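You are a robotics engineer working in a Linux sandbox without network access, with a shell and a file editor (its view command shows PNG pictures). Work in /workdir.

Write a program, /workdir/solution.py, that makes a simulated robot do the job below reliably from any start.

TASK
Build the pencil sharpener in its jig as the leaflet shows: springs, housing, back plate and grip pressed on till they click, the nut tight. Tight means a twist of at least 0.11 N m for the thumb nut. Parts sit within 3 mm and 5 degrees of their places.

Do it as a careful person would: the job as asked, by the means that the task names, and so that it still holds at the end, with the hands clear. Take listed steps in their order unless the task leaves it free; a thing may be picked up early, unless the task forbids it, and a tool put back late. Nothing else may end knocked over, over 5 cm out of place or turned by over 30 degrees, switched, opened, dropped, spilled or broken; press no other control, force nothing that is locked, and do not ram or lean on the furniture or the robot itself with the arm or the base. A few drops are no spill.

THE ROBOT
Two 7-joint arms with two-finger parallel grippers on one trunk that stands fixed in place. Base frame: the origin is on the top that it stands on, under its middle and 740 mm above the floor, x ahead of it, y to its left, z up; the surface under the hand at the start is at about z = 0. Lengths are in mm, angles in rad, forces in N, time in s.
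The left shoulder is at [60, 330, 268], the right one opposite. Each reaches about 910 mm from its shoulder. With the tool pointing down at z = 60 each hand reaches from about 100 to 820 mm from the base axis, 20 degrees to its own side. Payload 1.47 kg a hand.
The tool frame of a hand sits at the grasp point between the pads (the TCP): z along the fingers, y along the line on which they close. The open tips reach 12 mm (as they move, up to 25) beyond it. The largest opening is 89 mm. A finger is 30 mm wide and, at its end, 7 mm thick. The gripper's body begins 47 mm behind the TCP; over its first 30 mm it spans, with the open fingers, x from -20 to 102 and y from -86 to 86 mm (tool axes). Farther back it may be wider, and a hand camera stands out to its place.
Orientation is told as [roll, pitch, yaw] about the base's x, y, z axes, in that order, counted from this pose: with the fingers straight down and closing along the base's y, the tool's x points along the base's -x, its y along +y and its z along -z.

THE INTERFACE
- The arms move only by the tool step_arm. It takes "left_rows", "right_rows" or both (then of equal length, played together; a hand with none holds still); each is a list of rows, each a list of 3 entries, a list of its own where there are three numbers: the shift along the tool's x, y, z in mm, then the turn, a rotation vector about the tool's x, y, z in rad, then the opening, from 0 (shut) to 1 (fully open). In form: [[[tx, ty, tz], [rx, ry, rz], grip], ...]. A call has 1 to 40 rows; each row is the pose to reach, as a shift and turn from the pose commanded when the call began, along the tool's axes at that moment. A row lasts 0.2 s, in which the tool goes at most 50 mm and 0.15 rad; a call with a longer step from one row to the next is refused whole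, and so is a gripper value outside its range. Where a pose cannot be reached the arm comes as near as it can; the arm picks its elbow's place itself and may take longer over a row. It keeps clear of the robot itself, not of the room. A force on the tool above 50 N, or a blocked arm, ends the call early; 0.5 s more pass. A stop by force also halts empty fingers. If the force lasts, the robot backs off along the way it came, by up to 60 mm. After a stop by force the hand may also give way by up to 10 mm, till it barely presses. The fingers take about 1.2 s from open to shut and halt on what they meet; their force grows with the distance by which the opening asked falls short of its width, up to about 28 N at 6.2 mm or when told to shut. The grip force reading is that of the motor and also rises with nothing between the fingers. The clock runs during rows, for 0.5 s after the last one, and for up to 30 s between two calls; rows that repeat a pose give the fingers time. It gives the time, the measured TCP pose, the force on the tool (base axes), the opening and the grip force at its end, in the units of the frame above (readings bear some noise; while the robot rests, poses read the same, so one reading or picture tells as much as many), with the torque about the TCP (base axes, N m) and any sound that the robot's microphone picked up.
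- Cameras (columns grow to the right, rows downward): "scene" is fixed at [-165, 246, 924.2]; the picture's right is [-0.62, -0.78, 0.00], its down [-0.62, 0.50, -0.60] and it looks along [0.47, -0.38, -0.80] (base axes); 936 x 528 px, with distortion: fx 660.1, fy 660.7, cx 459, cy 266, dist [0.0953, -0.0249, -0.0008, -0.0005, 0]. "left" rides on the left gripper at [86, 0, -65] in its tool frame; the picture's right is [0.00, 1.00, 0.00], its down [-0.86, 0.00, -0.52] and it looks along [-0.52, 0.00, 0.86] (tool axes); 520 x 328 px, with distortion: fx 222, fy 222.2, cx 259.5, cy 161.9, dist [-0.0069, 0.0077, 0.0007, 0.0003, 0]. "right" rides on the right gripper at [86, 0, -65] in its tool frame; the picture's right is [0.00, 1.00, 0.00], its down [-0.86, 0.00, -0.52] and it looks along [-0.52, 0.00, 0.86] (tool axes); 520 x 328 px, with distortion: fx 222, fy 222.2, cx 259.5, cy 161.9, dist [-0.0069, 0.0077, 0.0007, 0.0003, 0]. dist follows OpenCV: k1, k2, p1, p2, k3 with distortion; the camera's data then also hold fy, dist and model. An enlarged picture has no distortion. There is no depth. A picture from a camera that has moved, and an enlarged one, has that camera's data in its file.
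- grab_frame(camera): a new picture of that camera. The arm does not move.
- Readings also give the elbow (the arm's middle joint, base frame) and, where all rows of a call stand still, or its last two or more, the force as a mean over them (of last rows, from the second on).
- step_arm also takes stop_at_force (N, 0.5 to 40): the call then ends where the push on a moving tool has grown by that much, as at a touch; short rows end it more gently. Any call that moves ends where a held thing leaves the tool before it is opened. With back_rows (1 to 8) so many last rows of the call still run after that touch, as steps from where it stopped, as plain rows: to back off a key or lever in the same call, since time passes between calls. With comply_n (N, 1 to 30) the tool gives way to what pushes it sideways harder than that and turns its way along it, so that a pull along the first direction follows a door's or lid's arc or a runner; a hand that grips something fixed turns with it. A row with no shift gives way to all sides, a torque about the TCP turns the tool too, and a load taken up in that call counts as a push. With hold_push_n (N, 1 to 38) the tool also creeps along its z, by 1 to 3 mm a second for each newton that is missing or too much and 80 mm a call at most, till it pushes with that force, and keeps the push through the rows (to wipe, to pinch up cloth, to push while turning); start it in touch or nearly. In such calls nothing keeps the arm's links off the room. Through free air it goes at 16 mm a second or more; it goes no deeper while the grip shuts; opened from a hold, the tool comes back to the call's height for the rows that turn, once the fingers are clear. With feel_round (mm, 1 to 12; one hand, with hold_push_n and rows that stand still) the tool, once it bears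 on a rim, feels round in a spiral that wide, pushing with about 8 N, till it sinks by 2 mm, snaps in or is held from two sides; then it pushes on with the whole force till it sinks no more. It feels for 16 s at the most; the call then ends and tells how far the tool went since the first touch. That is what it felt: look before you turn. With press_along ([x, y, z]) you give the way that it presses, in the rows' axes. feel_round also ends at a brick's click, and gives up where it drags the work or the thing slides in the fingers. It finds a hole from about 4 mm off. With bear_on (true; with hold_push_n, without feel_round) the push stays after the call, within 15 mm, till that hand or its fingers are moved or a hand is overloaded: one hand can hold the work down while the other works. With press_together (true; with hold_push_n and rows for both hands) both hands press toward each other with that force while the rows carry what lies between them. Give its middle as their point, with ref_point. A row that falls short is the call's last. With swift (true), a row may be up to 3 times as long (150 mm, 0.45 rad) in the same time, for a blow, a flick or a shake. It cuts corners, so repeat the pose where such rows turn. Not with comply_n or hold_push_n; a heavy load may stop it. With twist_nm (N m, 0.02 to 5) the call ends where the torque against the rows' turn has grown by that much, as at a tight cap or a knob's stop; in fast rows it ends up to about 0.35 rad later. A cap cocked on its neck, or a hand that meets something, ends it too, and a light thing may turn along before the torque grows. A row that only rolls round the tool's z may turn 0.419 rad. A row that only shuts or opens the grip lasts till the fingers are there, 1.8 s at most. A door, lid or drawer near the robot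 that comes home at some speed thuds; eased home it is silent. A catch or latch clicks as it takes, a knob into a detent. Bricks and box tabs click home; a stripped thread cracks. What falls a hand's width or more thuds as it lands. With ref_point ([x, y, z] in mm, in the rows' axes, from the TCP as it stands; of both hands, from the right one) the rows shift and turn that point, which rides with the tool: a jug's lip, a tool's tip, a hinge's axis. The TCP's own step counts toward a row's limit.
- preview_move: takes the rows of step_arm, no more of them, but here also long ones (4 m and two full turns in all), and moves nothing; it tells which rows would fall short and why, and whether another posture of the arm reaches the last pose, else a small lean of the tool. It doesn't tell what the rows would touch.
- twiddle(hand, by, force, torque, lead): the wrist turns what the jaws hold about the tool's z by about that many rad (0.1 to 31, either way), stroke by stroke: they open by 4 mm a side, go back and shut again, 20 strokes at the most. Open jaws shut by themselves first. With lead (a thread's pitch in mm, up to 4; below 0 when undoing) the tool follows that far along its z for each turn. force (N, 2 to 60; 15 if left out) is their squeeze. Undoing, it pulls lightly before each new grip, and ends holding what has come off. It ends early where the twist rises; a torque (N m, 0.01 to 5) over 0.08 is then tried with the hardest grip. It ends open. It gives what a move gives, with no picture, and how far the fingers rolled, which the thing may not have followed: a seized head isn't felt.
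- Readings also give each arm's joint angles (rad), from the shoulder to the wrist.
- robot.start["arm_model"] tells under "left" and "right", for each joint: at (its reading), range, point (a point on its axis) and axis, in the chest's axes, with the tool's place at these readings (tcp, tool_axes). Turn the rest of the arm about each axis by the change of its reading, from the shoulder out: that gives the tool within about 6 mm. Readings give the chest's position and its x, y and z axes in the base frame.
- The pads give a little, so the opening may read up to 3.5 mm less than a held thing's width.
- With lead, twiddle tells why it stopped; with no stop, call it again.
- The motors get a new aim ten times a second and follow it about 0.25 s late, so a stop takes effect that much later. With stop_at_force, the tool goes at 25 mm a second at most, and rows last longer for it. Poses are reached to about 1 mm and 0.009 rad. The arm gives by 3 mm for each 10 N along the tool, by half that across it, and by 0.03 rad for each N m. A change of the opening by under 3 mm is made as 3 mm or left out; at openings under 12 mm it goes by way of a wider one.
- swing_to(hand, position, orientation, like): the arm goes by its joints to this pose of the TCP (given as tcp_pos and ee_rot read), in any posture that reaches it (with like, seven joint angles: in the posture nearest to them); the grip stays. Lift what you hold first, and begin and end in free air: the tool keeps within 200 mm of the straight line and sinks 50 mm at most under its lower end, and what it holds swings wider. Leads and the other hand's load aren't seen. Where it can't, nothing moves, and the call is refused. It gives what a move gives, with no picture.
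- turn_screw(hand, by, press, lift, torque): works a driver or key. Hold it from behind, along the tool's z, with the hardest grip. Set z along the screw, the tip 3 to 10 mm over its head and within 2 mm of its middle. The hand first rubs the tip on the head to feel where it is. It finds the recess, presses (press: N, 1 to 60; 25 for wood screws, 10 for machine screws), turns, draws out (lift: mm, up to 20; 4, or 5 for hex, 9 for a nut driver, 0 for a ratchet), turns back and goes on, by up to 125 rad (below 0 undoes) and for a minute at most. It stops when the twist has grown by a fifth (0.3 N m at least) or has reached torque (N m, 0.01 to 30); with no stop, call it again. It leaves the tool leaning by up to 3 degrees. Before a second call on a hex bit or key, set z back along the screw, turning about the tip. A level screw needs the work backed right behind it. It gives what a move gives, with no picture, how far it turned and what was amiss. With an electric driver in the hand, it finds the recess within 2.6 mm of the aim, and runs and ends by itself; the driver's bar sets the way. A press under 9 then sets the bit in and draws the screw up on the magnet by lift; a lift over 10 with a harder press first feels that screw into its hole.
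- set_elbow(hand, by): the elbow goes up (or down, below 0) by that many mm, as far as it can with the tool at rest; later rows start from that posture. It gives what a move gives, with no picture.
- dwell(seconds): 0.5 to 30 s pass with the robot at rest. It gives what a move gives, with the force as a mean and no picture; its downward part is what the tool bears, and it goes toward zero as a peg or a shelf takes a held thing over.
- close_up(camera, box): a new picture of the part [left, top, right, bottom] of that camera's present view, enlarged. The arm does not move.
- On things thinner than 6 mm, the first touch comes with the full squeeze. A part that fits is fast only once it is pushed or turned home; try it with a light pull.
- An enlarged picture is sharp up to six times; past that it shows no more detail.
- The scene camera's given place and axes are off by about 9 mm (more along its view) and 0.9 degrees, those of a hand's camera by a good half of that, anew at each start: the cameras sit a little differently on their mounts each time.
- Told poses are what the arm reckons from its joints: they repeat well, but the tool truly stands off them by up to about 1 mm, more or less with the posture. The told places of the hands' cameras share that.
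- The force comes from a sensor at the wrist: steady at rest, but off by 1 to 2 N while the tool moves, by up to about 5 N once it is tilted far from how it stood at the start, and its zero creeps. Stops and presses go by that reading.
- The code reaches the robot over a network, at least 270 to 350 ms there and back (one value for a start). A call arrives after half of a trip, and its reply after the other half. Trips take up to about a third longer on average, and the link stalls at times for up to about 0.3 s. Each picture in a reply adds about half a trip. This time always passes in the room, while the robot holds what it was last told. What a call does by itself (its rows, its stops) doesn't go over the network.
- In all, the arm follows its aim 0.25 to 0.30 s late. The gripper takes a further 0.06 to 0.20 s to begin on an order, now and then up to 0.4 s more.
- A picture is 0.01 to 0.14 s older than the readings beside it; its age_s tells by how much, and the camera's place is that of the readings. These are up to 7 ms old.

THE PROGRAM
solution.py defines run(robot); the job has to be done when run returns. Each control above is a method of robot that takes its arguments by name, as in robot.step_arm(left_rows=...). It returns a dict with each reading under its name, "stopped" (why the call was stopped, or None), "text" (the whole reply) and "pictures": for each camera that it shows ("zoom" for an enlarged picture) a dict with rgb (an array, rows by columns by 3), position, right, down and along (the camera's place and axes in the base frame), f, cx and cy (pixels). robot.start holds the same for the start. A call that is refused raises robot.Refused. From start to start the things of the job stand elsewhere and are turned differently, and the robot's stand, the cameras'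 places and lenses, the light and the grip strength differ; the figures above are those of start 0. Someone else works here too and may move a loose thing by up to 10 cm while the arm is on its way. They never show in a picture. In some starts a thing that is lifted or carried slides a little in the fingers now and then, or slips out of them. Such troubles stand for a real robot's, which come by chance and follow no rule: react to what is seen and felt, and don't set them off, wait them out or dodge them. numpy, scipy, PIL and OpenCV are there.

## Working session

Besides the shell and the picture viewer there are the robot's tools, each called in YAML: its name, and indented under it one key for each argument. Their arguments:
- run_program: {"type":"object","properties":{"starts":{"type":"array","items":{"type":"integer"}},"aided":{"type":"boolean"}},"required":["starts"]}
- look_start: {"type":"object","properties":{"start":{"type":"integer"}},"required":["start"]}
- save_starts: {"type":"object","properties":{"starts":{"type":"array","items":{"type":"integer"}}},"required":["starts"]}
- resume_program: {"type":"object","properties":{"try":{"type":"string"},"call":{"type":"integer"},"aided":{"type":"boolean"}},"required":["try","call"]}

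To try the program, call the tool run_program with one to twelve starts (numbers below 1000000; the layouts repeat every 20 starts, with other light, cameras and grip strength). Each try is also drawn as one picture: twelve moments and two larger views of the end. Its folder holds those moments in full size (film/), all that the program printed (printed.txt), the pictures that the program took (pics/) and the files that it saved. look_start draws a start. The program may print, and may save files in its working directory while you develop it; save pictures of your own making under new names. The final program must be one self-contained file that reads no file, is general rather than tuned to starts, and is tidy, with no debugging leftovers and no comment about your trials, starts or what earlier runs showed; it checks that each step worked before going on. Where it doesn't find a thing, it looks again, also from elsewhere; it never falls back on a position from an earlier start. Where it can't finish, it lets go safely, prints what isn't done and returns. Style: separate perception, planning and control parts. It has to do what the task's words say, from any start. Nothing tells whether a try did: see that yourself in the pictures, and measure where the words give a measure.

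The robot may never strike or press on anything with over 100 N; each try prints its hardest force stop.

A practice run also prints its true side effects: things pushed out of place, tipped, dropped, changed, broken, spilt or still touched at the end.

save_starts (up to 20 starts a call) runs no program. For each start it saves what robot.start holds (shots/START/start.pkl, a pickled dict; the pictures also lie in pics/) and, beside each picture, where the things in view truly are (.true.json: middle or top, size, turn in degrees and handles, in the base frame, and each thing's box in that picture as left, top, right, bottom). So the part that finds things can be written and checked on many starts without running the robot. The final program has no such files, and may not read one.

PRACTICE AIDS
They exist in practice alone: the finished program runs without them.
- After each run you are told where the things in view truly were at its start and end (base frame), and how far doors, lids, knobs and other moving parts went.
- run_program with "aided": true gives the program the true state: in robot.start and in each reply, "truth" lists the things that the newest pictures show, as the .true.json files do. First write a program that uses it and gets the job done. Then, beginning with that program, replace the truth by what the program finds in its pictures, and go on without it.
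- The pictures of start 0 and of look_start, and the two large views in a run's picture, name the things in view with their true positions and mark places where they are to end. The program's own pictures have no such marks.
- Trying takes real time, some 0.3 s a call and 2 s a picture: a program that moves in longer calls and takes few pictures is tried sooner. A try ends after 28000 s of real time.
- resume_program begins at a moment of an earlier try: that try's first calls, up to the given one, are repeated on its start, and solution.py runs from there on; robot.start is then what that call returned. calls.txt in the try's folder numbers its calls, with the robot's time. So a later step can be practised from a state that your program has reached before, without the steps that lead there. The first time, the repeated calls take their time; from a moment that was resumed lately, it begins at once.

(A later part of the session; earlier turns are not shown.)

View /workdir/runs/032_start1/film.png

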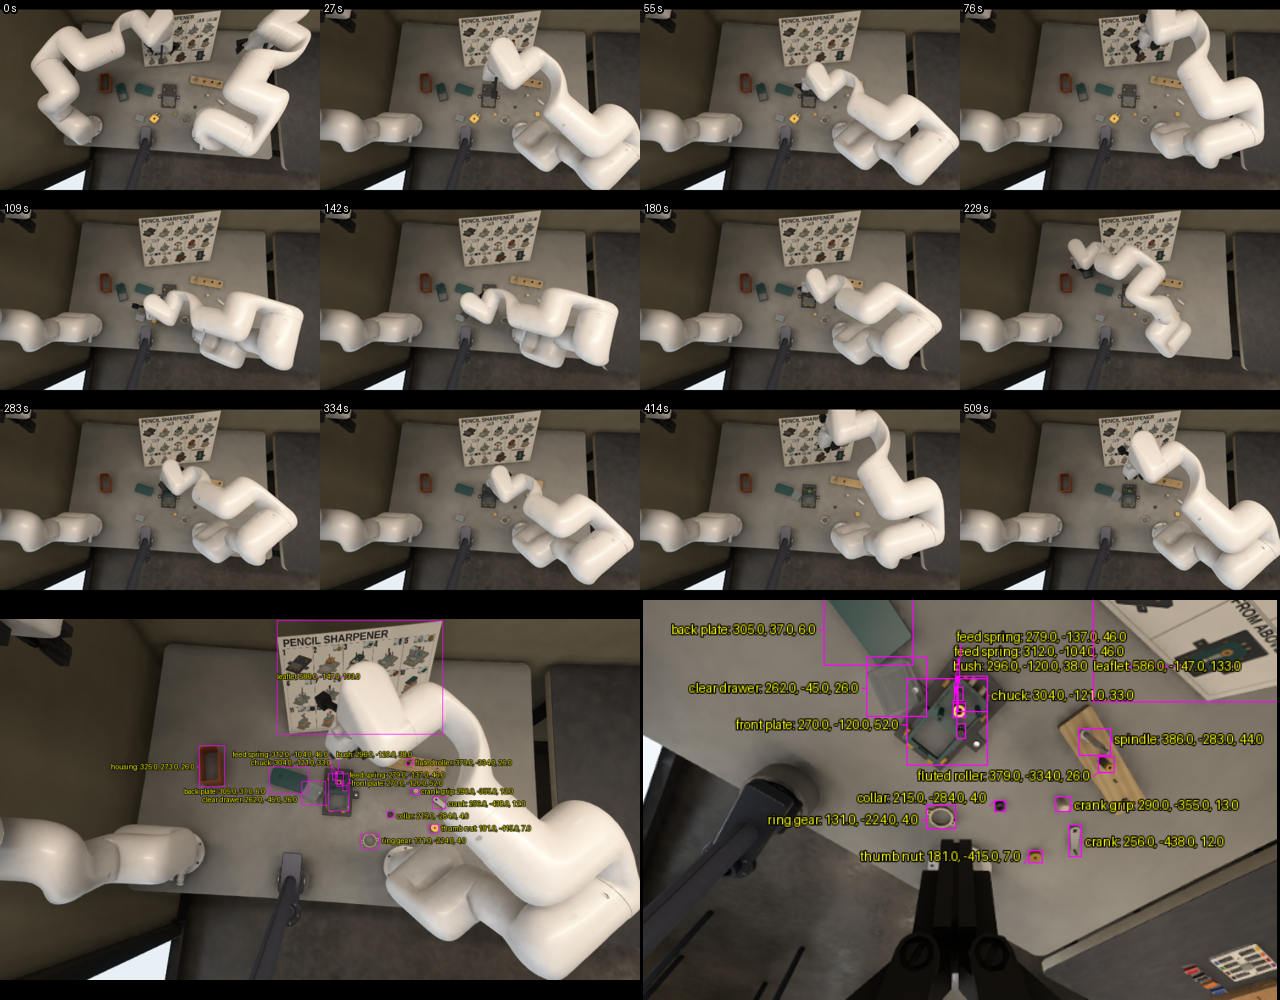

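```bash
cd /workdir && ls runs/032_start1/film runs/032_start1/pics | head -40; sed -n 244,262p runs/032_start1/calls.txt | cut -c1-260
```

```text
runs/032_start1/film:
00_0s.png
01_27s.png
02_55s.png
03_76s.png
04_109s.png
05_142s.png
06_180s.png
07_229s.png
08_283s.png
09_334s.png
10_414s.png
11_509s.png

runs/032_start1/pics:
000_left.json
000_left.png
000_right.json
000_right.png
000_scene.json
000_scene.png
009_zoom.json
009_zoom.png
010_zoom.json
010_zoom.png
011_zoom.json
011_zoom.png
012_zoom.json
012_zoom.png
013_zoom.json
013_zoom.png
014_zoom.json
014_zoom.png
019_zoom.json
019_zoom.png
024_zoom.json
024_zoom.png
030_zoom.json
030_zoom.png
034_zoom.json
244 381.0 s step_arm
245 384.0 s swing_to
246 385.9 s step_arm
247 386.2 s preview_move
248 387.4 s step_arm
249 389.2 s step_arm
250 389.7 s close_up
251 392.9 s step_arm
252 393.3 s close_up
253 395.8 s step_arm
254 396.2 s close_up
255 398.0 s step_arm
256 399.5 s step_arm
257 401.3 s swing_to
258 402.4 s step_arm
259 404.0 s step_arm
260 405.8 s swing_to
261 406.2 s close_up
262 406.7 s close_up
```

```bash
cd /workdir && awk '/fit the spindle/,0' runs/032_start6/log.txt | grep -v "locate_jig\|saved after" | cut -c1-200
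```

```text
== fit the spindle call 332 t 483.2 real 628 cpu 32 pics 87
   approach right fit [227.38  -0.03 135.96   1.77  -0.  ] w8 c0.4 J[-0.   -0.81 -0.02  2.97 -0.02  0.98 -1.75] t491.8
  088 locate pegged block 0.71 [0.4 0.2 0.0|-0.000 -0.000 -0.003] True truth[0.2 0.2 5.9] yaw -80.0 tilt 0
  089 locate spindle 0.61 [0.2 0.0 -0.1|-0.000 -0.000 -0.019] True truth[-0.3  0.8 -1.1] yaw -80.0 tilt 0
  090 locate spindle 0.66 [-0.2 0.3 -0.1|-0.000 0.000 0.006] True truth[-0.6  0.6 -1. ] yaw -80.0 tilt 0
  091 locate_held spindle 0.66 [0.1 -0.1 -0.2|-0.007 0.006 0.008] vs grasp [0.3 0.4 -0.4|-0.007 0.010 0.015]  truth[-0.9  0.9 -0.8] yaw -80.0 tilt 0
   grasp w 8.1 now 8.1 F[-0.3 -0.8 -0.6]
  092 locate_held spindle 0.61 [0.2 0.1 -0.1|0.003 0.001 0.001] vs grasp [0.5 0.4 -0.6|-0.004 0.011 0.016]  truth[ 1.1  0.2 -0.7] yaw -179.0 tilt 0
  093 locate_held spindle 0.65 [-0.2 0.0 -0.1|0.001 0.004 -0.002] vs grasp [0.7 0.3 -0.7|-0.003 0.015 0.014]  truth[1.1 0.5 0. ] yaw -179.0 tilt 0
  095 locate_fitted bush 0.83 [0.5 0.5 -0.0|-0.000 0.000 -0.000] seat [-0.1 0.6 -0.0|-0.000 0.000 0.002]  truth[-0.1  0.5  0.1] yaw -137.0 tilt 0
   line_up 14 [0.2 -0.0 0.6|-0.002 -0.000 0.004]
   # 356 step_arm stopped in row 1 (right hand): touch 
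   feel_down [0.3 0.4 -0.5|-0.002 -0.000 0.004] F[-0.5 -0.9  0.8] w8.1
  096 locate_fitted spindle 0.63 [0.4 0.3 -0.0|-0.002 -0.002 -0.002] seat [0.8 -0.0 -0.0|-0.002 -0.002 0.002]  truth[ 0.9  0.2 -1. ] yaw -179.0 tilt 0
  097 seated spindle 0.63 [0.4 0.3 -0.0|-0.002 -0.002 -0.002] seat [0.8 -0.0 -0.0|-0.002 -0.002 0.002] True truth[ 0.9  0.2 -1. ] yaw -179.0 tilt 0
== fit the roller call 360 t 523.0 real 677 cpu 34 pics 95
   approach right fit [244.81  -0.25  90.11  -0.1   -0.  ] w12 c0.0 J[-0.24 -0.58 -0.01  2.99 -0.01  0.73  0.1 ] t531.6
  098 locate pegged block 0.84 [-0.3 -0.1 0.1|-0.000 0.000 0.003] True truth[ 0.4 -0.   5.8] yaw -80.0 tilt 0
  099 locate roller 0.85 [-0.0 -0.3 -0.0|-0.000 0.000 -0.000] True truth[ 0.3  0.2 -0.3] yaw -80.0 tilt 0
  100 locate roller 0.85 [0.2 0.2 -0.0|-0.000 0.000 -0.000] True truth[ 0.1  0.4 -0.3] yaw -80.0 tilt 0
  101 locate_held roller 0.88 [-0.5 -0.5 0.0|0.001 0.001 -0.000] vs grasp [0.1 0.5 -0.7|-0.007 0.000 -0.002]  truth[ 0.7  0.7 -0.3] yaw -90.0 tilt 0
   grasp w 11.1 now 11.1 F[-0.4 -0.6  0. ]
  102 locate_held roller 0.87 [-0.0 0.0 -0.0|0.001 0.001 -0.000] vs grasp [0.1 0.5 -0.7|-0.008 -0.000 -0.002]  truth[ 0.7  0.7 -0.2] yaw -69.0 tilt 1
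  103 locate_held roller 0.78 [0.1 0.1 -0.0|0.000 0.002 -0.000] vs grasp [-0.0 0.5 -0.8|-0.008 -0.003 -0.002]  truth[ 0.3  0.4 -0.1] yaw -69.0 tilt 1
  105 locate_fitted spindle 0.67 [-0.6 -0.2 -0.0|0.001 0.003 -0.004] seat [0.2 -0.2 -0.0|-0.001 0.001 -0.003]  truth[ 0.7  0.1 -0.8] yaw -179.0 tilt 0
   line_up 29 [-0.0 0.3 0.1|-0.002 0.002 0.001]
   feel_down [0.3 0.1 13.4|-0.002 0.002 0.001] F[-0.2 -0.8  0.1] w11.1
  106 locate_fitted spindle 0.65 [-0.0 -0.0 0.0|0.002 0.003 -0.251] seat [0.2 -0.3 0.0|-0.000 0.004 -0.003]  truth[ 0.9  1.  -0.8] yaw -179.0 tilt 0
  107 locate_fitted roller 0.64 [0.1 0.0 -0.0|0.000 0.000 -0.000] seat [-0.2 0.3 -0.0|0.000 0.000 -0.000]  truth[0.8 1.1 0.2] yaw -54.0 tilt 0
  108 seated roller 0.64 [0.1 0.0 -0.0|0.000 0.000 -0.000] seat [-0.2 0.3 -0.0|0.000 0.000 -0.000] True truth[0.8 1.1 0.2] yaw -54.0 tilt 0
== fit the ring gear call 388 t 558.1 real 732 cpu 35 pics 104
   approach right FETCH [141.03  -0.81  59.15  -0.03   0.15] w42 c0.5 J[-0.17 -1.27 -1.05  3.16 -0.95  1.38  0.67] t571.4
  109 locate ring gear 0.65 [-0.2 -0.8 -0.2|0.000 0.000 -0.002] True truth[ 0.7 -0.6 -0.2] yaw -80.0 tilt 0
  110 locate ring gear 0.60 [0.3 -0.2 0.1|-0.000 0.000 -0.005] True truth[ 0.8 -0.9 -0.3] yaw -80.0 tilt 0
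  111 locate_held ring gear 0.61 [0.1 -0.5 -0.1|0.006 0.004 0.005] vs grasp [-0.4 0.6 -0.7|-0.006 -0.003 -0.001]  truth[ 0.  -0.5 -0.2] yaw -80.0 tilt 0
   grasp w 41.6 now 41.6 F[-0.2 -0.9  0. ]
  112 locate_held ring gear 0.50 [-0.2 0.1 -0.2|0.002 0.003 -0.004] vs grasp [-0.3 0.6 -0.8|-0.008 -0.007 -0.004]  truth[ 0.4 -0.7 -0. ] yaw -80.0 tilt 0
   # 407 step_arm stopped in row 1 (right hand): touch 
   set_down [235.12  -0.81  62.7   -0.04   0.15]
   approach right fit [239.81  -0.81  57.02  -0.59  -0.  ] w42 c0.1 J[-0.81 -0.46 -0.01  3.04 -0.    0.56  0.59] t601.7
  113 locate ring gear 0.68 [0.5 0.1 -0.1|-0.000 -0.000 0.005] True truth[ 0.4  0.2 -0.3] yaw -80.0 tilt 0
  114 locate ring gear 0.62 [-0.1 -0.2 -0.2|0.000 0.000 -0.000] True truth[ 0.6  0.4 -0.1] yaw -80.0 tilt 0
  115 locate_held ring gear 0.61 [-0.7 0.1 -0.3|0.004 0.003 0.002] vs grasp [0.8 0.5 -1.1|-0.002 -0.006 -0.001]  truth[ 1.1 -0.1  0.2] yaw -80.0 tilt 0
   grasp w 41.6 now 41.6 F[ 0.  -0.9  0.2]
  116 locate_held ring gear 0.48 [-0.2 0.3 -0.2|0.001 -0.000 -0.001] vs grasp [1.2 0.4 -1.4|-0.003 -0.006 -0.002]  truth[ 1.1 -0.2  0.3] yaw -45.0 tilt 0
  117 locate_held ring gear 0.51 [-0.1 0.1 -0.2|0.004 0.002 -0.002] vs grasp [1.2 0.4 -1.6|-0.004 -0.010 -0.005]  truth[ 0.6 -0.2  0.6] yaw -45.0 tilt 0
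  119 locate_fitted front plate 0.54 [0.1 0.3 0.0|0.000 -0.000 0.008] seat [-0.4 -0.1 0.1|0.000 0.000 0.003]  truth[-0.1  0.5 -0.2] yaw -89.0 tilt 0
   line_up 14 [-0.5 0.2 -0.5|-0.000 -0.004 -0.002]
   # 432 step_arm stopped in row 1 (right hand): touch 
   # 437 step_arm stopped in row 1 (right hand): touch 
   feel_down [0.6 -0.7 -0.7|0.002 0.002 -0.005] F[-0.5 -0.7  1. ] w41.6
  120 locate_fitted spindle 0.65 [0.4 -0.4 0.0|0.004 -0.002 0.266] seat [0.5 -0.8 0.0|0.004 0.002 0.013]  truth[ 0.4  0.3 -1.1] yaw -180.0 tilt 0
  121 locate_fitted ring gear 0.58 [0.0 -0.4 -0.0|-0.000 -0.000 0.004] seat [-0.3 0.3 -0.0|-0.000 -0.000 0.003]  truth[ 0.7 -0.1 -0.1] yaw -45.0 tilt 0
  122 seated ring gear 0.58 [0.0 -0.4 -0.0|-0.000 -0.000 0.004] seat [-0.3 0.3 -0.0|-0.000 -0.000 0.003] True truth[ 0.7 -0.1 -0.1] yaw -45.0 tilt 0
== fit the housing call 442 t 639.0 real 828 cpu 37 pics 116
   approach right fit [582.69   1.27  98.57  -0.92  -0.  ] w58 c0.2 J[ 1.24  0.52  0.03  1.72 -0.02  0.9   0.93] t648.2
  123 locate housing 0.84 [-0.2 -0.7 -0.2|0.000 -0.000 -0.004] True truth[-0.1  0.3 -0.2] yaw -70.0 tilt 0
  124 locate housing 0.85 [-0.1 0.4 0.2|0.000 0.000 0.001] True truth[ 0.1  0.1 -0.4] yaw -70.0 tilt 0
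  125 locate_held housing 0.85 [-0.1 -1.3 -0.1|0.002 -0.000 -0.003] vs grasp [0.1 0.4 -0.6|-0.006 0.006 -0.003]  truth[-0.2  0.3 -0.3] yaw -70.0 tilt 0
   grasp w 58.1 now 58.1 F[ 0.1 -0.9 -0.4]
  126 locate_held housing 0.89 [-0.0 0.0 -0.0|0.000 0.001 -0.000] vs grasp [0.1 0.4 -0.5|-0.006 0.005 -0.003]  truth[0.5 1.  0. ] yaw -89.0 tilt 0
  127 locate_held housing 0.88 [0.0 0.0 0.0|0.001 -0.001 0.001] vs grasp [0.1 0.5 -0.6|-0.007 0.006 -0.002]  truth[-0.2  0.5 -0.6] yaw -89.0 tilt 0
  129 locate_fitted front plate 0.43 [1.4 0.6 -0.0|-0.000 -0.000 0.008] seat [1.0 0.5 0.0|0.000 0.000 0.011]  truth[-0.9  0.2 -0.1] yaw -90.0 tilt 0
   line_up 56 [-0.2 0.1 0.3|-0.003 0.002 0.002]
   feel_down [-0.2 0.2 8.6|-0.005 0.003 0.002] F[ 0.2 -0.9 -0.5] w58.1
  130 locate_held housing 0.79 [0.0 0.0 -0.1|-0.000 -0.001 -0.000] vs grasp [0.1 0.4 -0.6|-0.007 0.007 -0.002]  truth[-0.   0.7 -0.2] yaw -89.0 tilt 0
  132 locate_fitted front plate 0.41 [-1.7 0.4 -0.0|-0.000 0.000 0.032] seat [-0.7 0.8 -0.0|0.000 0.000 0.043]  truth[0.7 0.7 0.1] yaw -90.0 tilt 0
   line_up 8 [0.1 -0.1 -0.5|0.002 -0.005 -0.001]
   # 472 step_arm stopped in row 1 (right hand): touch 
   # 475 step_arm stopped in row 1 (right hand): touch 
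   feel_down [-0.4 -0.3 1.7|0.001 -0.005 -0.003] F[-0.2 -1.8  0.9] w58.1
   # 479 step_arm None snap
   press True z88.9
  133 locate_fitted spindle 0.59 [0.6 -0.1 0.0|-0.006 -0.000 -0.012] seat [1.1 -0.9 0.0|-0.002 0.002 0.001]  truth[ 0.5  0.7 -0.9] yaw -179.0 tilt 0
  134 locate_fitted housing 0.80 [-0.7 -0.7 0.0|0.000 -0.000 -0.002] seat [-1.3 0.6 0.0|0.000 -0.000 0.036]  truth[0.2 0.7 0. ] yaw -88.0 tilt 0
  135 seated housing 0.80 [-0.7 -0.7 0.0|0.000 -0.000 -0.002] seat [-1.3 0.6 0.0|0.000 -0.000 0.036] True truth[0.2 0.7 0. ] yaw -88.0 tilt 0
== fit the back plate call 485 t 696.7 real 904 cpu 40 pics 126
   approach right fit [401.81   1.    57.21   0.29  -0.  ] w58 c0.1 J[ 0.99  0.09  0.01  2.49  0.    0.56 -0.29] t707.0
  136 locate back plate 0.75 [0.0 -1.3 -0.2|-0.000 -0.000 0.000] True truth[ 0.3  0.5 -1. ] yaw -16.0 tilt 0
  137 locate back plate 0.76 [0.2 -0.2 -0.3|-0.000 -0.000 -0.001] True truth[ 0.1  0.3 -0.7] yaw -16.0 tilt 0
  138 locate_held back plate 0.76 [-0.3 -0.2 -0.1|0.000 0.002 -0.000] vs grasp [-0.6 0.2 -0.8|0.001 0.003 -0.002]  truth[ 0.1  0.6 -0.6] yaw -16.0 tilt 0
   grasp w 58.1 now 58.1 F[ 0.3 -1.1  0. ]
  139 locate_held back plate 0.72 [-0.1 -0.0 0.0|0.000 0.000 -0.000] vs grasp [-0.6 0.3 -0.8|0.001 0.003 -0.002]  truth[ 0.9  0.9 -1.4] yaw -88.0 tilt 0
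  140 locate_held back plate 0.74 [0.1 -0.0 0.0|0.001 -0.004 0.000] vs grasp [-0.6 0.3 -0.8|-0.001 0.007 -0.002]  truth[ 0.1  0.2 -0.8] yaw -88.0 tilt 0
  142 locate_fitted spindle 0.86 [-0.6 -0.1 -0.0|-0.003 -0.005 -0.013] seat [0.5 -1.1 0.0|-0.003 -0.002 0.238]  truth[ 0.8  1.3 -1.2] yaw -179.0 tilt 0
   line_up 41 [0.5 0.0 -0.1|0.005 0.005 -0.005]
   feel_down [-0.3 0.1 7.1|-0.002 -0.000 0.004] F[ 0.1 -1.1 -0.1] w58.1
  143 locate_held back plate 0.80 [0.0 -0.0 -0.0|0.002 -0.000 -0.000] vs grasp [-0.6 0.4 -0.9|-0.002 0.007 -0.002]  truth[ 0.2  0.4 -0.8] yaw -88.0 tilt 0
  145 locate_fitted housing 0.69 [0.1 0.2 0.0|-0.000 -0.000 -0.002] seat [-1.2 0.8 0.0|-0.000 -0.000 0.034]  truth[ 0.2  0.6 -0.5] yaw -88.0 tilt 0
   line_up 7 [0.4 0.5 -0.0|-0.002 -0.000 0.002]
   # 516 step_arm stopped in row 1 (right hand): touch 
   feel_down [-0.6 -0.1 1.0|-0.002 -0.000 0.002] F[ 0.5 -1.   0.6] w58.1
   # 520 step_arm None snap
   press True z106.7
  146 locate_fitted spindle 0.65 [0.2 0.1 0.0|0.005 0.002 -0.220] seat [0.7 -0.9 0.0|0.001 -0.000 0.018]  truth[ 0.1  0.6 -1.5] yaw -179.0 tilt 0
  147 locate_fitted back plate 0.77 [0.3 -0.3 -0.0|-0.000 0.000 -0.003] seat [-0.5 0.9 -0.0|-0.000 0.000 0.033]  truth[-0.5  0.5 -1.3] yaw -88.0 tilt 0
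  148 seated back plate 0.77 [0.3 -0.3 -0.0|-0.000 0.000 -0.003] seat [-0.5 0.9 -0.0|-0.000 0.000 0.033] True truth[-0.5  0.5 -1.3] yaw -88.0 tilt 0
== fit the collar call 526 t 751.2 real 981 cpu 43 pics 136
   approach right FETCH [149.06   0.06  60.23  -0.06   0.15] w18 c0.5 J[ 0.57 -1.04 -0.83  3.16 -0.74  1.16  0.54] t762.9
  149 locate collar 0.68 [0.7 -0.3 -0.0|-0.000 0.000 0.000] True truth[ 0.3  0.2 -0.3] yaw -88.0 tilt 0
  150 locate collar 0.67 [-0.1 0.3 -0.1|-0.000 -0.000 -0.000] True truth[ 0.4 -0.  -0.2] yaw -88.0 tilt 0
  151 locate_held collar 0.67 [-0.1 -0.7 0.0|0.000 -0.015 0.000] vs grasp [1.1 0.4 -0.5|-0.004 0.017 -0.003]  truth[ 0.5  0.6 -0.2] yaw -88.0 tilt 0
   grasp w 18.1 now 18.1 F[ 0.4 -1.1  0.2]
  152 locate_held collar 0.61 [0.2 -0.0 0.0|-0.000 -0.007 0.000] vs grasp [1.0 0.4 -0.5|-0.004 0.024 -0.003]  truth[ 0.7  0.8 -0.4] yaw -88.0 tilt 0
   # 544 step_arm stopped in row 1 (right hand): touch 
   set_down [250.29   0.27  63.3   -0.27   0.15]
   approach right fit [254.31   0.26  58.12   0.    -0.  ] w18 c0.0 J[ 0.27 -0.39 -0.01  2.99 -0.01  0.55  0.01] t791.5
  153 locate collar 0.66 [0.1 0.7 -0.0|0.000 0.000 -0.000] True truth[ 0.2  0.6 -0.3] yaw -88.0 tilt 0
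  154 locate collar 0.66 [0.1 0.1 -0.0|-0.000 0.000 -0.000] True truth[ 0.1  0.6 -0.3] yaw -88.0 tilt 0
  155 locate_held collar 0.65 [-0.6 -0.7 -0.1|-0.000 -0.021 0.000] vs grasp [1.1 0.4 -0.5|-0.001 0.024 0.003]  truth[ 0.6  0.4 -0.2] yaw -88.0 tilt 0
   grasp w 17.6 now 17.6 F[ 0.5 -1.   0.5]
  156 locate_held collar 0.67 [0.1 -0.1 -0.1|-0.000 -0.009 0.000] vs grasp [1.2 0.5 -0.5|-0.001 0.033 0.003]  truth[0.5 0.2 0.1] yaw -103.0 tilt 0
  157 locate_held collar 0.57 [0.1 -0.0 -0.1|0.001 0.021 -0.000] vs grasp [0.5 0.6 -0.6|-0.002 0.011 0.003]  truth[0.3 0.7 0.3] yaw -104.0 tilt 2
  159 locate_fitted spindle 0.66 [0.1 -0.2 0.0|-0.001 -0.003 -0.018] seat [0.8 -1.1 0.0|-0.000 -0.003 -0.000]  truth[ 0.3  0.6 -1.2] yaw -179.0 tilt 0
   line_up 32 [0.0 -0.1 0.9|-0.002 -0.000 0.001]
   # 566 step_arm stopped in row 1 (right hand): touch 
   feel_down [0.1 0.2 0.3|-0.002 -0.002 0.001] F[ 0.3 -1.5  1.5] w17.6
  160 locate_fitted spindle 0.73 [0.0 -0.2 0.0|-0.000 0.004 0.006] seat [0.8 -1.3 0.1|-0.000 0.001 0.006]  truth[ 0.5  0.4 -1.3] yaw -179.0 tilt 0
  161 locate_fitted collar 0.70 [-0.4 0.3 0.0|0.000 0.000 -0.000] seat [-1.1 1.2 0.0|0.000 0.000 0.001]  truth[ 0.4  0.5 -0.1] yaw -104.0 tilt 0
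  162 seated collar 0.70 [-0.4 0.3 0.0|0.000 0.000 -0.000] seat [-1.1 1.2 0.0|0.000 0.000 0.001] True truth[ 0.4  0.5 -0.1] yaw -104.0 tilt 0
== fit the crank call 571 t 816.7 real 1060 cpu 45 pics 148
   approach right FETCH [113.9   -1.57  77.61   0.05   0.3 ] w5 c1.6 J[-1.53 -0.93 -0.03  3.16 -0.03  1.21 -0.01] t830.3
  163 locate crank 0.63 [0.6 -0.2 -0.2|0.000 0.000 -0.000] True truth[-0.1 -0.  -0.2] yaw -117.0 tilt 0
  164 locate crank 0.62 [0.4 -0.1 -0.0|-0.000 -0.000 -0.002] True truth[-0.3 -0.4 -0.1] yaw -117.0 tilt 0
  165 locate_held crank 0.67 [-0.1 0.1 -0.1|0.002 0.002 -0.009] vs grasp [0.7 0.3 -0.8|-0.004 -0.001 -0.015]  truth[ 0.  -0.4 -0.1] yaw -118.0 tilt 0
   grasp w 4.9 now 4.9 F[ 0.4 -1.4  0.2]
  166 locate_held crank 0.58 [0.0 -0.0 -0.0|-0.001 0.000 0.001] vs grasp [0.7 0.3 -0.8|-0.004 0.000 -0.014]  truth[-0.2 -0.6  0.1] yaw -118.0 tilt 0
   # 590 step_arm stopped in row 1 (right hand): touch 
   set_down [255.84  -0.89  73.8   -0.63   0.3 ]
   approach right fit [246.51  -0.76  74.36   1.85  -0.  ] w18 c0.5 J[-0.77 -0.51  0.01  3.01  0.01  0.64 -1.85] t861.9
  167 locate crank 0.68 [-0.2 -0.6 -0.1|-0.000 -0.000 0.002] True truth[-0.4 -0.2 -0.3] yaw -118.0 tilt 0
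  168 locate crank 0.75 [-0.1 -0.1 -0.1|0.000 0.000 -0.001] True truth[-0.4 -0.  -0.2] yaw -118.0 tilt 0
  169 locate_held crank 0.72 [-0.5 0.2 -0.3|0.001 0.009 -0.000] vs grasp [0.2 0.5 -0.5|-0.006 -0.003 0.001]  truth[-0.1  0.2 -0.1] yaw -118.0 tilt 0
   grasp w 18.1 now 18.1 F[ 0.  -1.2  0.2]
  170 locate_held crank 0.66 [-0.1 -0.1 -0.1|-0.002 -0.000 0.001] vs grasp [0.3 0.5 -0.6|-0.004 -0.002 0.002]  truth[0.7 0.1 0.7] yaw -180.0 tilt 0
  171 locate_held crank 0.67 [0.1 0.0 0.0|-0.001 -0.001 0.001] vs grasp [0.3 0.4 -0.6|-0.004 -0.001 0.003]  truth[1.  0.5 0.6] yaw -180.0 tilt 0
  173 locate_fitted spindle 0.64 [-0.1 0.0 0.0|-0.001 0.000 0.014] seat [0.7 -1.2 0.1|-0.001 0.001 0.020]  truth[-0.   0.3 -1. ] yaw -179.0 tilt 0
   line_up 23 [-0.5 -0.3 0.7|0.004 -0.003 0.002]
   # 616 step_arm stopped in row 1 (right hand): touch 
   feel_down [-0.2 -0.3 -0.2|0.000 0.002 -0.007] F[-0.6 -1.4  1.5] w18.1
  174 seated crank 0.87 [-1.9 -0.3 0.4|0.015 -0.014 0.001] seat [-2.5 1.1 0.0|0.016 -0.174 0.014] True truth[1.5 0.7 0.9] yaw -179.0 tilt 11
== fit the thumb nut call 620 t 892.5 real 1154 cpu 46 pics 159
   approach right fit [339.69  -0.67  63.27  -0.11  -0.  ] w24 c0.0 J[-0.65 -0.1  -0.02  2.71 -0.01  0.54  0.12] t903.7
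  175 locate thumb nut 0.77 [0.4 -0.2 -0.0|-0.000 -0.000 -0.000] True truth[-0.1 -0.1 -1.9] yaw -56.0 tilt 0
  176 locate thumb nut 0.78 [-0.1 0.1 -0.0|-0.000 -0.000 -0.000] True truth[ 0.  -0.2 -1.8] yaw -56.0 tilt 0
  177 locate_held thumb nut 0.78 [-0.2 -0.7 -0.1|-0.000 -0.008 0.000] vs grasp [0.9 0.5 -0.3|-0.004 0.008 0.001]  truth[ 0.8  0.1 -1.7] yaw -57.0 tilt 0
   grasp w 23.5 now 23.5 F[ 0.3 -1.3  0.4]
  178 locate_held thumb nut 0.77 [0.0 0.0 -0.1|-0.000 -0.007 0.000] vs grasp [1.1 0.4 -0.4|-0.004 0.014 0.001]  truth[ 0.9  0.6 -2.6] yaw -12.0 tilt 1
  179 locate_held thumb nut 0.78 [-0.1 0.0 -0.2|-0.001 -0.003 0.000] vs grasp [1.2 0.4 -0.5|-0.004 0.017 0.001]  truth[ 0.6  0.6 -1.8] yaw -12.0 tilt 1
  181 locate_fitted spindle 0.62 [-0.1 0.0 0.0|-0.000 0.010 -0.027] seat [0.6 -1.2 0.1|-0.002 0.012 -0.008]  truth[-0.1  0.6 -1.7] yaw -179.0 tilt 1
   line_up 15 [0.4 0.2 -0.1|0.002 -0.004 -0.003]
   # 646 step_arm stopped in row 1 (right hand): touch 
   feel_down [-0.4 -0.4 4.1|0.002 -0.004 -0.003] F[ 0.3 -1.3  1.4] w23.5
  182 seated thumb nut 0.78 [0.2 -0.8 -0.2|0.000 -0.015 -0.000] seat [-1.0 0.6 4.8|0.000 -0.015 -0.003] True truth[ 0.5  0.1 -3. ] yaw -13.0 tilt 0
== run the nut down call 650 t 932.8 real 1200 cpu 48 pics 166
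   roll -5.20 z138.4 w21.9
   roll -5.20 z138.6 w24.0
   roll -5.20 z138.5 w22.4
   roll -5.20 z138.1 w24.0
   roll -5.20 z138.2 w22.4
   roll -5.20 z138.6 w24.0
   roll -5.20 z137.7 w22.4
  183 locate_crank crank 0.70 [-0.5 0.1 0.0|-0.004 -0.054 -0.052] seat [0.0 0.5 0.0|-0.044 -0.041 -1.535]  truth[ 0.1  0.2 -0.5] yaw 92.0 tilt 2
   roll -4.75 z138.2 w24.0
  184 locate_crank crank 0.69 [0.1 -1.4 -0.1|0.003 -0.016 -0.065] seat [-0.4 1.3 -0.1|-0.024 -0.006 -3.048]  truth[ 0.1 -0.6 -0.3] yaw 5.0 tilt 0
   roll -3.23 z139.3 w23.5
  185 locate_crank crank 0.78 [0.4 1.4 -0.0|0.002 -0.019 0.036] seat [0.4 1.4 -0.0|0.002 -0.019 0.036]  truth[-0.3  0.1 -0.3] yaw -178.0 tilt 0
   truth [('spindle', [243.0, -170.0, 77.0], -176.0, 0), ('crank', [225.0, -170.0, 112.0], -178.0, 0), ('thumb nut', [246.0, -169.0, 115.0], -4.0, 0)] jig yaw -0.2
== tighten the nut call 692 t 1082.9 real 1460 cpu 50 pics 170
  186 locate_crank crank 0.78 [0.4 1.3 -0.0|0.001 -0.018 0.037] seat [0.4 1.3 -0.0|0.001 -0.018 0.037]  truth[-0.2  0.2 -0.3] yaw -178.0 tilt 0
   twiddle '59, 2.892, 0.494, 1.047, 2.403]\nright_elbow: [-131.0, -329.9, 497.1]\nchest position: [0.0, -0.1, 268.2]\nchest axes: [[1.0, 0.0, 0.0], [0.0, 1.0, 0.0], [0.0, 0.0, 1.0]]\nfingers rolled: 
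   twiddle '646, 2.885, 0.552, 1.08, 2.375]\nright_elbow: [-139.0, -319.1, 488.9]\nchest position: [0.0, -0.1, 268.2]\nchest axes: [[1.0, 0.0, 0.0], [0.0, 1.0, 0.0], [0.0, 0.0, 1.0]]\nfingers rolled: 
   # 709 twiddle the twist at the wrist rose to the torque asked for 
   twiddle ', 521.0]\nchest position: [0.0, -0.1, 268.2]\nchest axes: [[1.0, 0.0, 0.0], [0.0, 1.0, 0.0], [0.0, 0.0, 1.0]]\nfingers rolled: 0.96\nstrokes: 2\nstopped: the twist at the wrist rose to the
  187 locate_crank crank 0.71 [-1.7 -0.9 -0.2|-0.004 -0.018 -0.002] seat [-1.0 1.6 -0.2|-0.016 -0.012 -1.485]  truth[ 0.2 -0.5 -0.1] yaw 95.0 tilt 0
  188 seated thumb nut 0.77 [-1.3 2.0 -0.3|-0.011 0.015 -0.000] seat [-1.3 2.0 -0.3|-0.011 0.015 -0.000] False truth[ 0.6 -0.4 -2.9] yaw 133.0 tilt 0
!! Setback in 'tighten the nut': the nut doesn't sit on the crank. call 715
  189 locate_crank crank 0.72 [-1.6 -1.0 -0.3|-0.005 -0.021 -0.104] seat [-1.2 1.3 -0.3|-0.019 -0.014 -1.487]  truth[ 0.4 -0.3 -0. ] yaw 95.0 tilt 0
   roll 1.49 z139.6 w24.0
  190 locate_crank crank 0.71 [-0.5 0.2 -0.2|0.003 -0.021 -0.003] seat [-0.5 0.2 -0.2|0.003 -0.021 -0.003]  truth[-0.3  0.4 -0.1] yaw 180.0 tilt 0
   # 736 twiddle the twist at the wrist rose to the torque asked for 
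   twiddle ' 509.1]\nchest position: [0.0, -0.1, 268.2]\nchest axes: [[1.0, 0.0, 0.0], [0.0, 1.0, 0.0], [0.0, 0.0, 1.0]]\nfingers rolled: 1.536\nstrokes: 3\nstopped: the twist at the wrist rose to the
  191 locate_crank crank 0.70 [-1.8 -1.5 -0.3|-0.002 -0.016 -0.109] seat [-1.8 1.5 -0.3|-0.013 -0.012 -1.492]  truth[-0.2 -0.4 -0.1] yaw 94.0 tilt 0
  192 seated thumb nut 0.78 [-2.2 2.0 -0.3|-0.011 0.013 -0.000] seat [-2.2 2.0 -0.3|-0.011 0.013 -0.000] False truth[ 0.4 -0.4 -2.9] yaw 118.0 tilt 0
!! Setback in 'tighten the nut': the nut doesn't sit on the crank. call 742
  193 locate_crank crank 0.70 [-2.0 -1.4 -0.1|-0.001 -0.013 -0.106] seat [-1.7 1.7 -0.1|-0.009 -0.010 -1.489]  truth[-0.2 -0.6 -0.4] yaw 94.0 tilt 0
   roll 1.49 z139.7 w22.4
  194 locate_crank crank 0.84 [-0.5 0.7 -0.0|-0.005 -0.018 0.066] seat [-0.3 0.8 -0.0|-0.007 -0.017 -0.117]  truth[ 0.3 -0.7 -0.3] yaw 173.0 tilt 0
   # 763 twiddle the twist at the wrist rose to the torque asked for 
   twiddle ' 511.0]\nchest position: [0.0, -0.1, 268.2]\nchest axes: [[1.0, 0.0, 0.0], [0.0, 1.0, 0.0], [0.0, 0.0, 1.0]]\nfingers rolled: 1.536\nstrokes: 3\nstopped: the twist at the wrist rose to the
  195 locate_crank crank 0.69 [-1.8 -1.7 -0.2|0.000 -0.014 -0.020] seat [-1.9 1.7 -0.2|-0.010 -0.011 -1.503]  truth[-0.3 -0.6 -0.2] yaw 93.0 tilt 0
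  196 seated thumb nut 0.77 [-2.1 2.2 -0.3|-0.012 0.011 0.000] seat [-2.1 2.2 -0.3|-0.012 0.011 0.000] False truth[ 0.4 -0.5 -2.9] yaw 115.0 tilt 0
!! Setback in 'tighten the nut': the nut doesn't sit on the crank. call 769
  197 locate_crank crank 0.69 [-1.9 -1.8 -0.3|-0.004 -0.019 -0.128] seat [-2.1 1.6 -0.3|-0.017 -0.013 -1.511]  truth[-0.3 -0.6  0. ] yaw 93.0 tilt 0
   roll 1.51 z139.7 w21.9
  198 locate_crank crank 0.83 [-0.2 0.2 -0.1|-0.003 -0.023 -0.011] seat [-0.2 0.2 -0.1|-0.004 -0.023 -0.094]  truth[ 0.3  0.4 -0.1] yaw 175.0 tilt 0
   # 790 twiddle the twist at the wrist rose to the torque asked for 
   twiddle ' 511.0]\nchest position: [0.0, -0.1, 268.2]\nchest axes: [[1.0, 0.0, 0.0], [0.0, 1.0, 0.0], [0.0, 0.0, 1.0]]\nfingers rolled: 1.536\nstrokes: 3\nstopped: the twist at the wrist rose to the
  199 locate_crank crank 0.68 [-1.5 -1.7 -0.2|-0.001 -0.015 -0.118] seat [-1.9 1.2 -0.2|-0.011 -0.012 -1.501]  truth[-0.2 -0.1 -0.2] yaw 94.0 tilt 0
  200 seated thumb nut 0.77 [-2.2 1.8 -0.3|-0.008 0.013 -0.000] seat [-2.2 1.8 -0.3|-0.008 0.013 -0.000] False truth[ 0.5 -0.2 -2.9] yaw 109.0 tilt 0
!! Setback in 'tighten the nut': the nut doesn't sit on the crank. call 796
  201 locate_crank crank 0.70 [-1.6 -1.7 -0.3|-0.003 -0.018 -0.023] seat [-1.8 1.5 -0.3|-0.016 -0.013 -1.506]  truth[-0.5 -0.5 -0. ] yaw 94.0 tilt 0
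   roll 1.51 z139.5 w21.9
  202 locate_crank crank 0.73 [-0.3 0.6 -0.1|0.004 -0.021 0.018] seat [-0.3 0.6 -0.1|0.004 -0.021 0.018]  truth[ 0.5 -0.5 -0.1] yaw -179.0 tilt 0
   # 817 twiddle the twist at the wrist rose to the torque asked for 
   twiddle ' 508.0]\nchest position: [0.0, -0.1, 268.2]\nchest axes: [[1.0, 0.0, 0.0], [0.0, 1.0, 0.0], [0.0, 0.0, 1.0]]\nfingers rolled: 1.536\nstrokes: 3\nstopped: the twist at the wrist rose to the
  203 locate_crank crank 0.71 [-1.7 -1.7 -0.3|-0.001 -0.014 -0.017] seat [-1.8 1.5 -0.3|-0.012 -0.010 -1.500]  truth[-0.3 -0.4 -0.1] yaw 94.0 tilt 0
  204 seated thumb nut 0.77 [-2.2 2.1 -0.3|-0.009 0.012 -0.000] seat [-2.2 2.1 -0.3|-0.009 0.012 -0.000] False truth[ 0.5 -0.4 -2.9] yaw 106.0 tilt 0
!! Setback in 'tighten the nut': the nut doesn't sit on the crank. call 823
  205 locate_crank crank 0.69 [-1.9 -1.9 -0.3|-0.003 -0.014 -0.118] seat [-2.2 1.5 -0.3|-0.012 -0.009 -1.501]  truth[ 0.  -0.4 -0.2] yaw 94.0 tilt 0
   roll 1.50 z139.5 w21.9
  206 locate_crank crank 0.84 [-0.4 0.5 -0.0|-0.003 -0.016 0.062] seat [-0.4 0.5 -0.0|-0.003 -0.016 0.062]  truth[ 0.5  0.4 -0.4] yaw -176.0 tilt 0
   # 844 twiddle the twist at the wrist rose to the torque asked for 
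   twiddle ' 506.0]\nchest position: [0.0, -0.1, 268.2]\nchest axes: [[1.0, 0.0, 0.0], [0.0, 1.0, 0.0], [0.0, 0.0, 1.0]]\nfingers rolled: 1.536\nstrokes: 3\nstopped: the twist at the wrist rose to the
  207 locate_crank crank 0.69 [-2.1 -1.8 -0.3|-0.000 -0.014 -0.115] seat [-2.1 1.7 -0.3|-0.010 -0.012 -1.498]  truth[ 0.1 -0.6 -0.1] yaw 94.0 tilt 0
  208 seated thumb nut 0.78 [-2.4 2.5 -0.4|-0.009 0.013 -0.000] seat [-2.4 2.5 -0.4|-0.009 0.013 -0.000] False truth[ 0.7 -0.8 -2.8] yaw 95.0 tilt 0
!! Setback in 'tighten the nut': the nut doesn't sit on the crank. call 850
  209 locate_crank crank 0.68 [-2.0 -1.5 -0.0|0.001 -0.010 -0.013] seat [-1.6 1.8 -0.0|-0.007 -0.009 -1.496]  truth[-0.4 -0.7 -0.5] yaw 94.0 tilt 0
   roll 1.50 z140.2 w23.5
  210 locate_crank crank 0.68 [-0.4 0.4 -0.1|0.002 -0.020 -0.003] seat [-0.4 0.4 -0.1|0.002 -0.020 -0.003]  truth[-0.5  0.2 -0.2] yaw 180.0 tilt 0
   # 871 twiddle the twist at the wrist rose to the torque asked for 
   twiddle ' 503.8]\nchest position: [0.0, -0.1, 268.2]\nchest axes: [[1.0, 0.0, 0.0], [0.0, 1.0, 0.0], [0.0, 0.0, 1.0]]\nfingers rolled: 1.536\nstrokes: 3\nstopped: the twist at the wrist rose to the
  211 locate_crank crank 0.69 [-1.8 -1.6 -0.3|0.001 -0.012 -0.019] seat [-1.8 1.6 -0.3|-0.008 -0.010 -1.502]  truth[-0.4 -0.5 -0.1] yaw 93.0 tilt 0
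  212 seated thumb nut 0.78 [-2.1 2.2 -0.3|-0.007 0.012 -0.000] seat [-2.1 2.2 -0.3|-0.007 0.012 -0.000] False truth[ 0.3 -0.5 -2.9] yaw 94.0 tilt 0
!! Setback in 'tighten the nut': the nut doesn't sit on the crank. call 877
!! Stopped: can't tighten the nut call 882
== end call 882 t 1595.6 real 2010 cpu 63 pics 197
```

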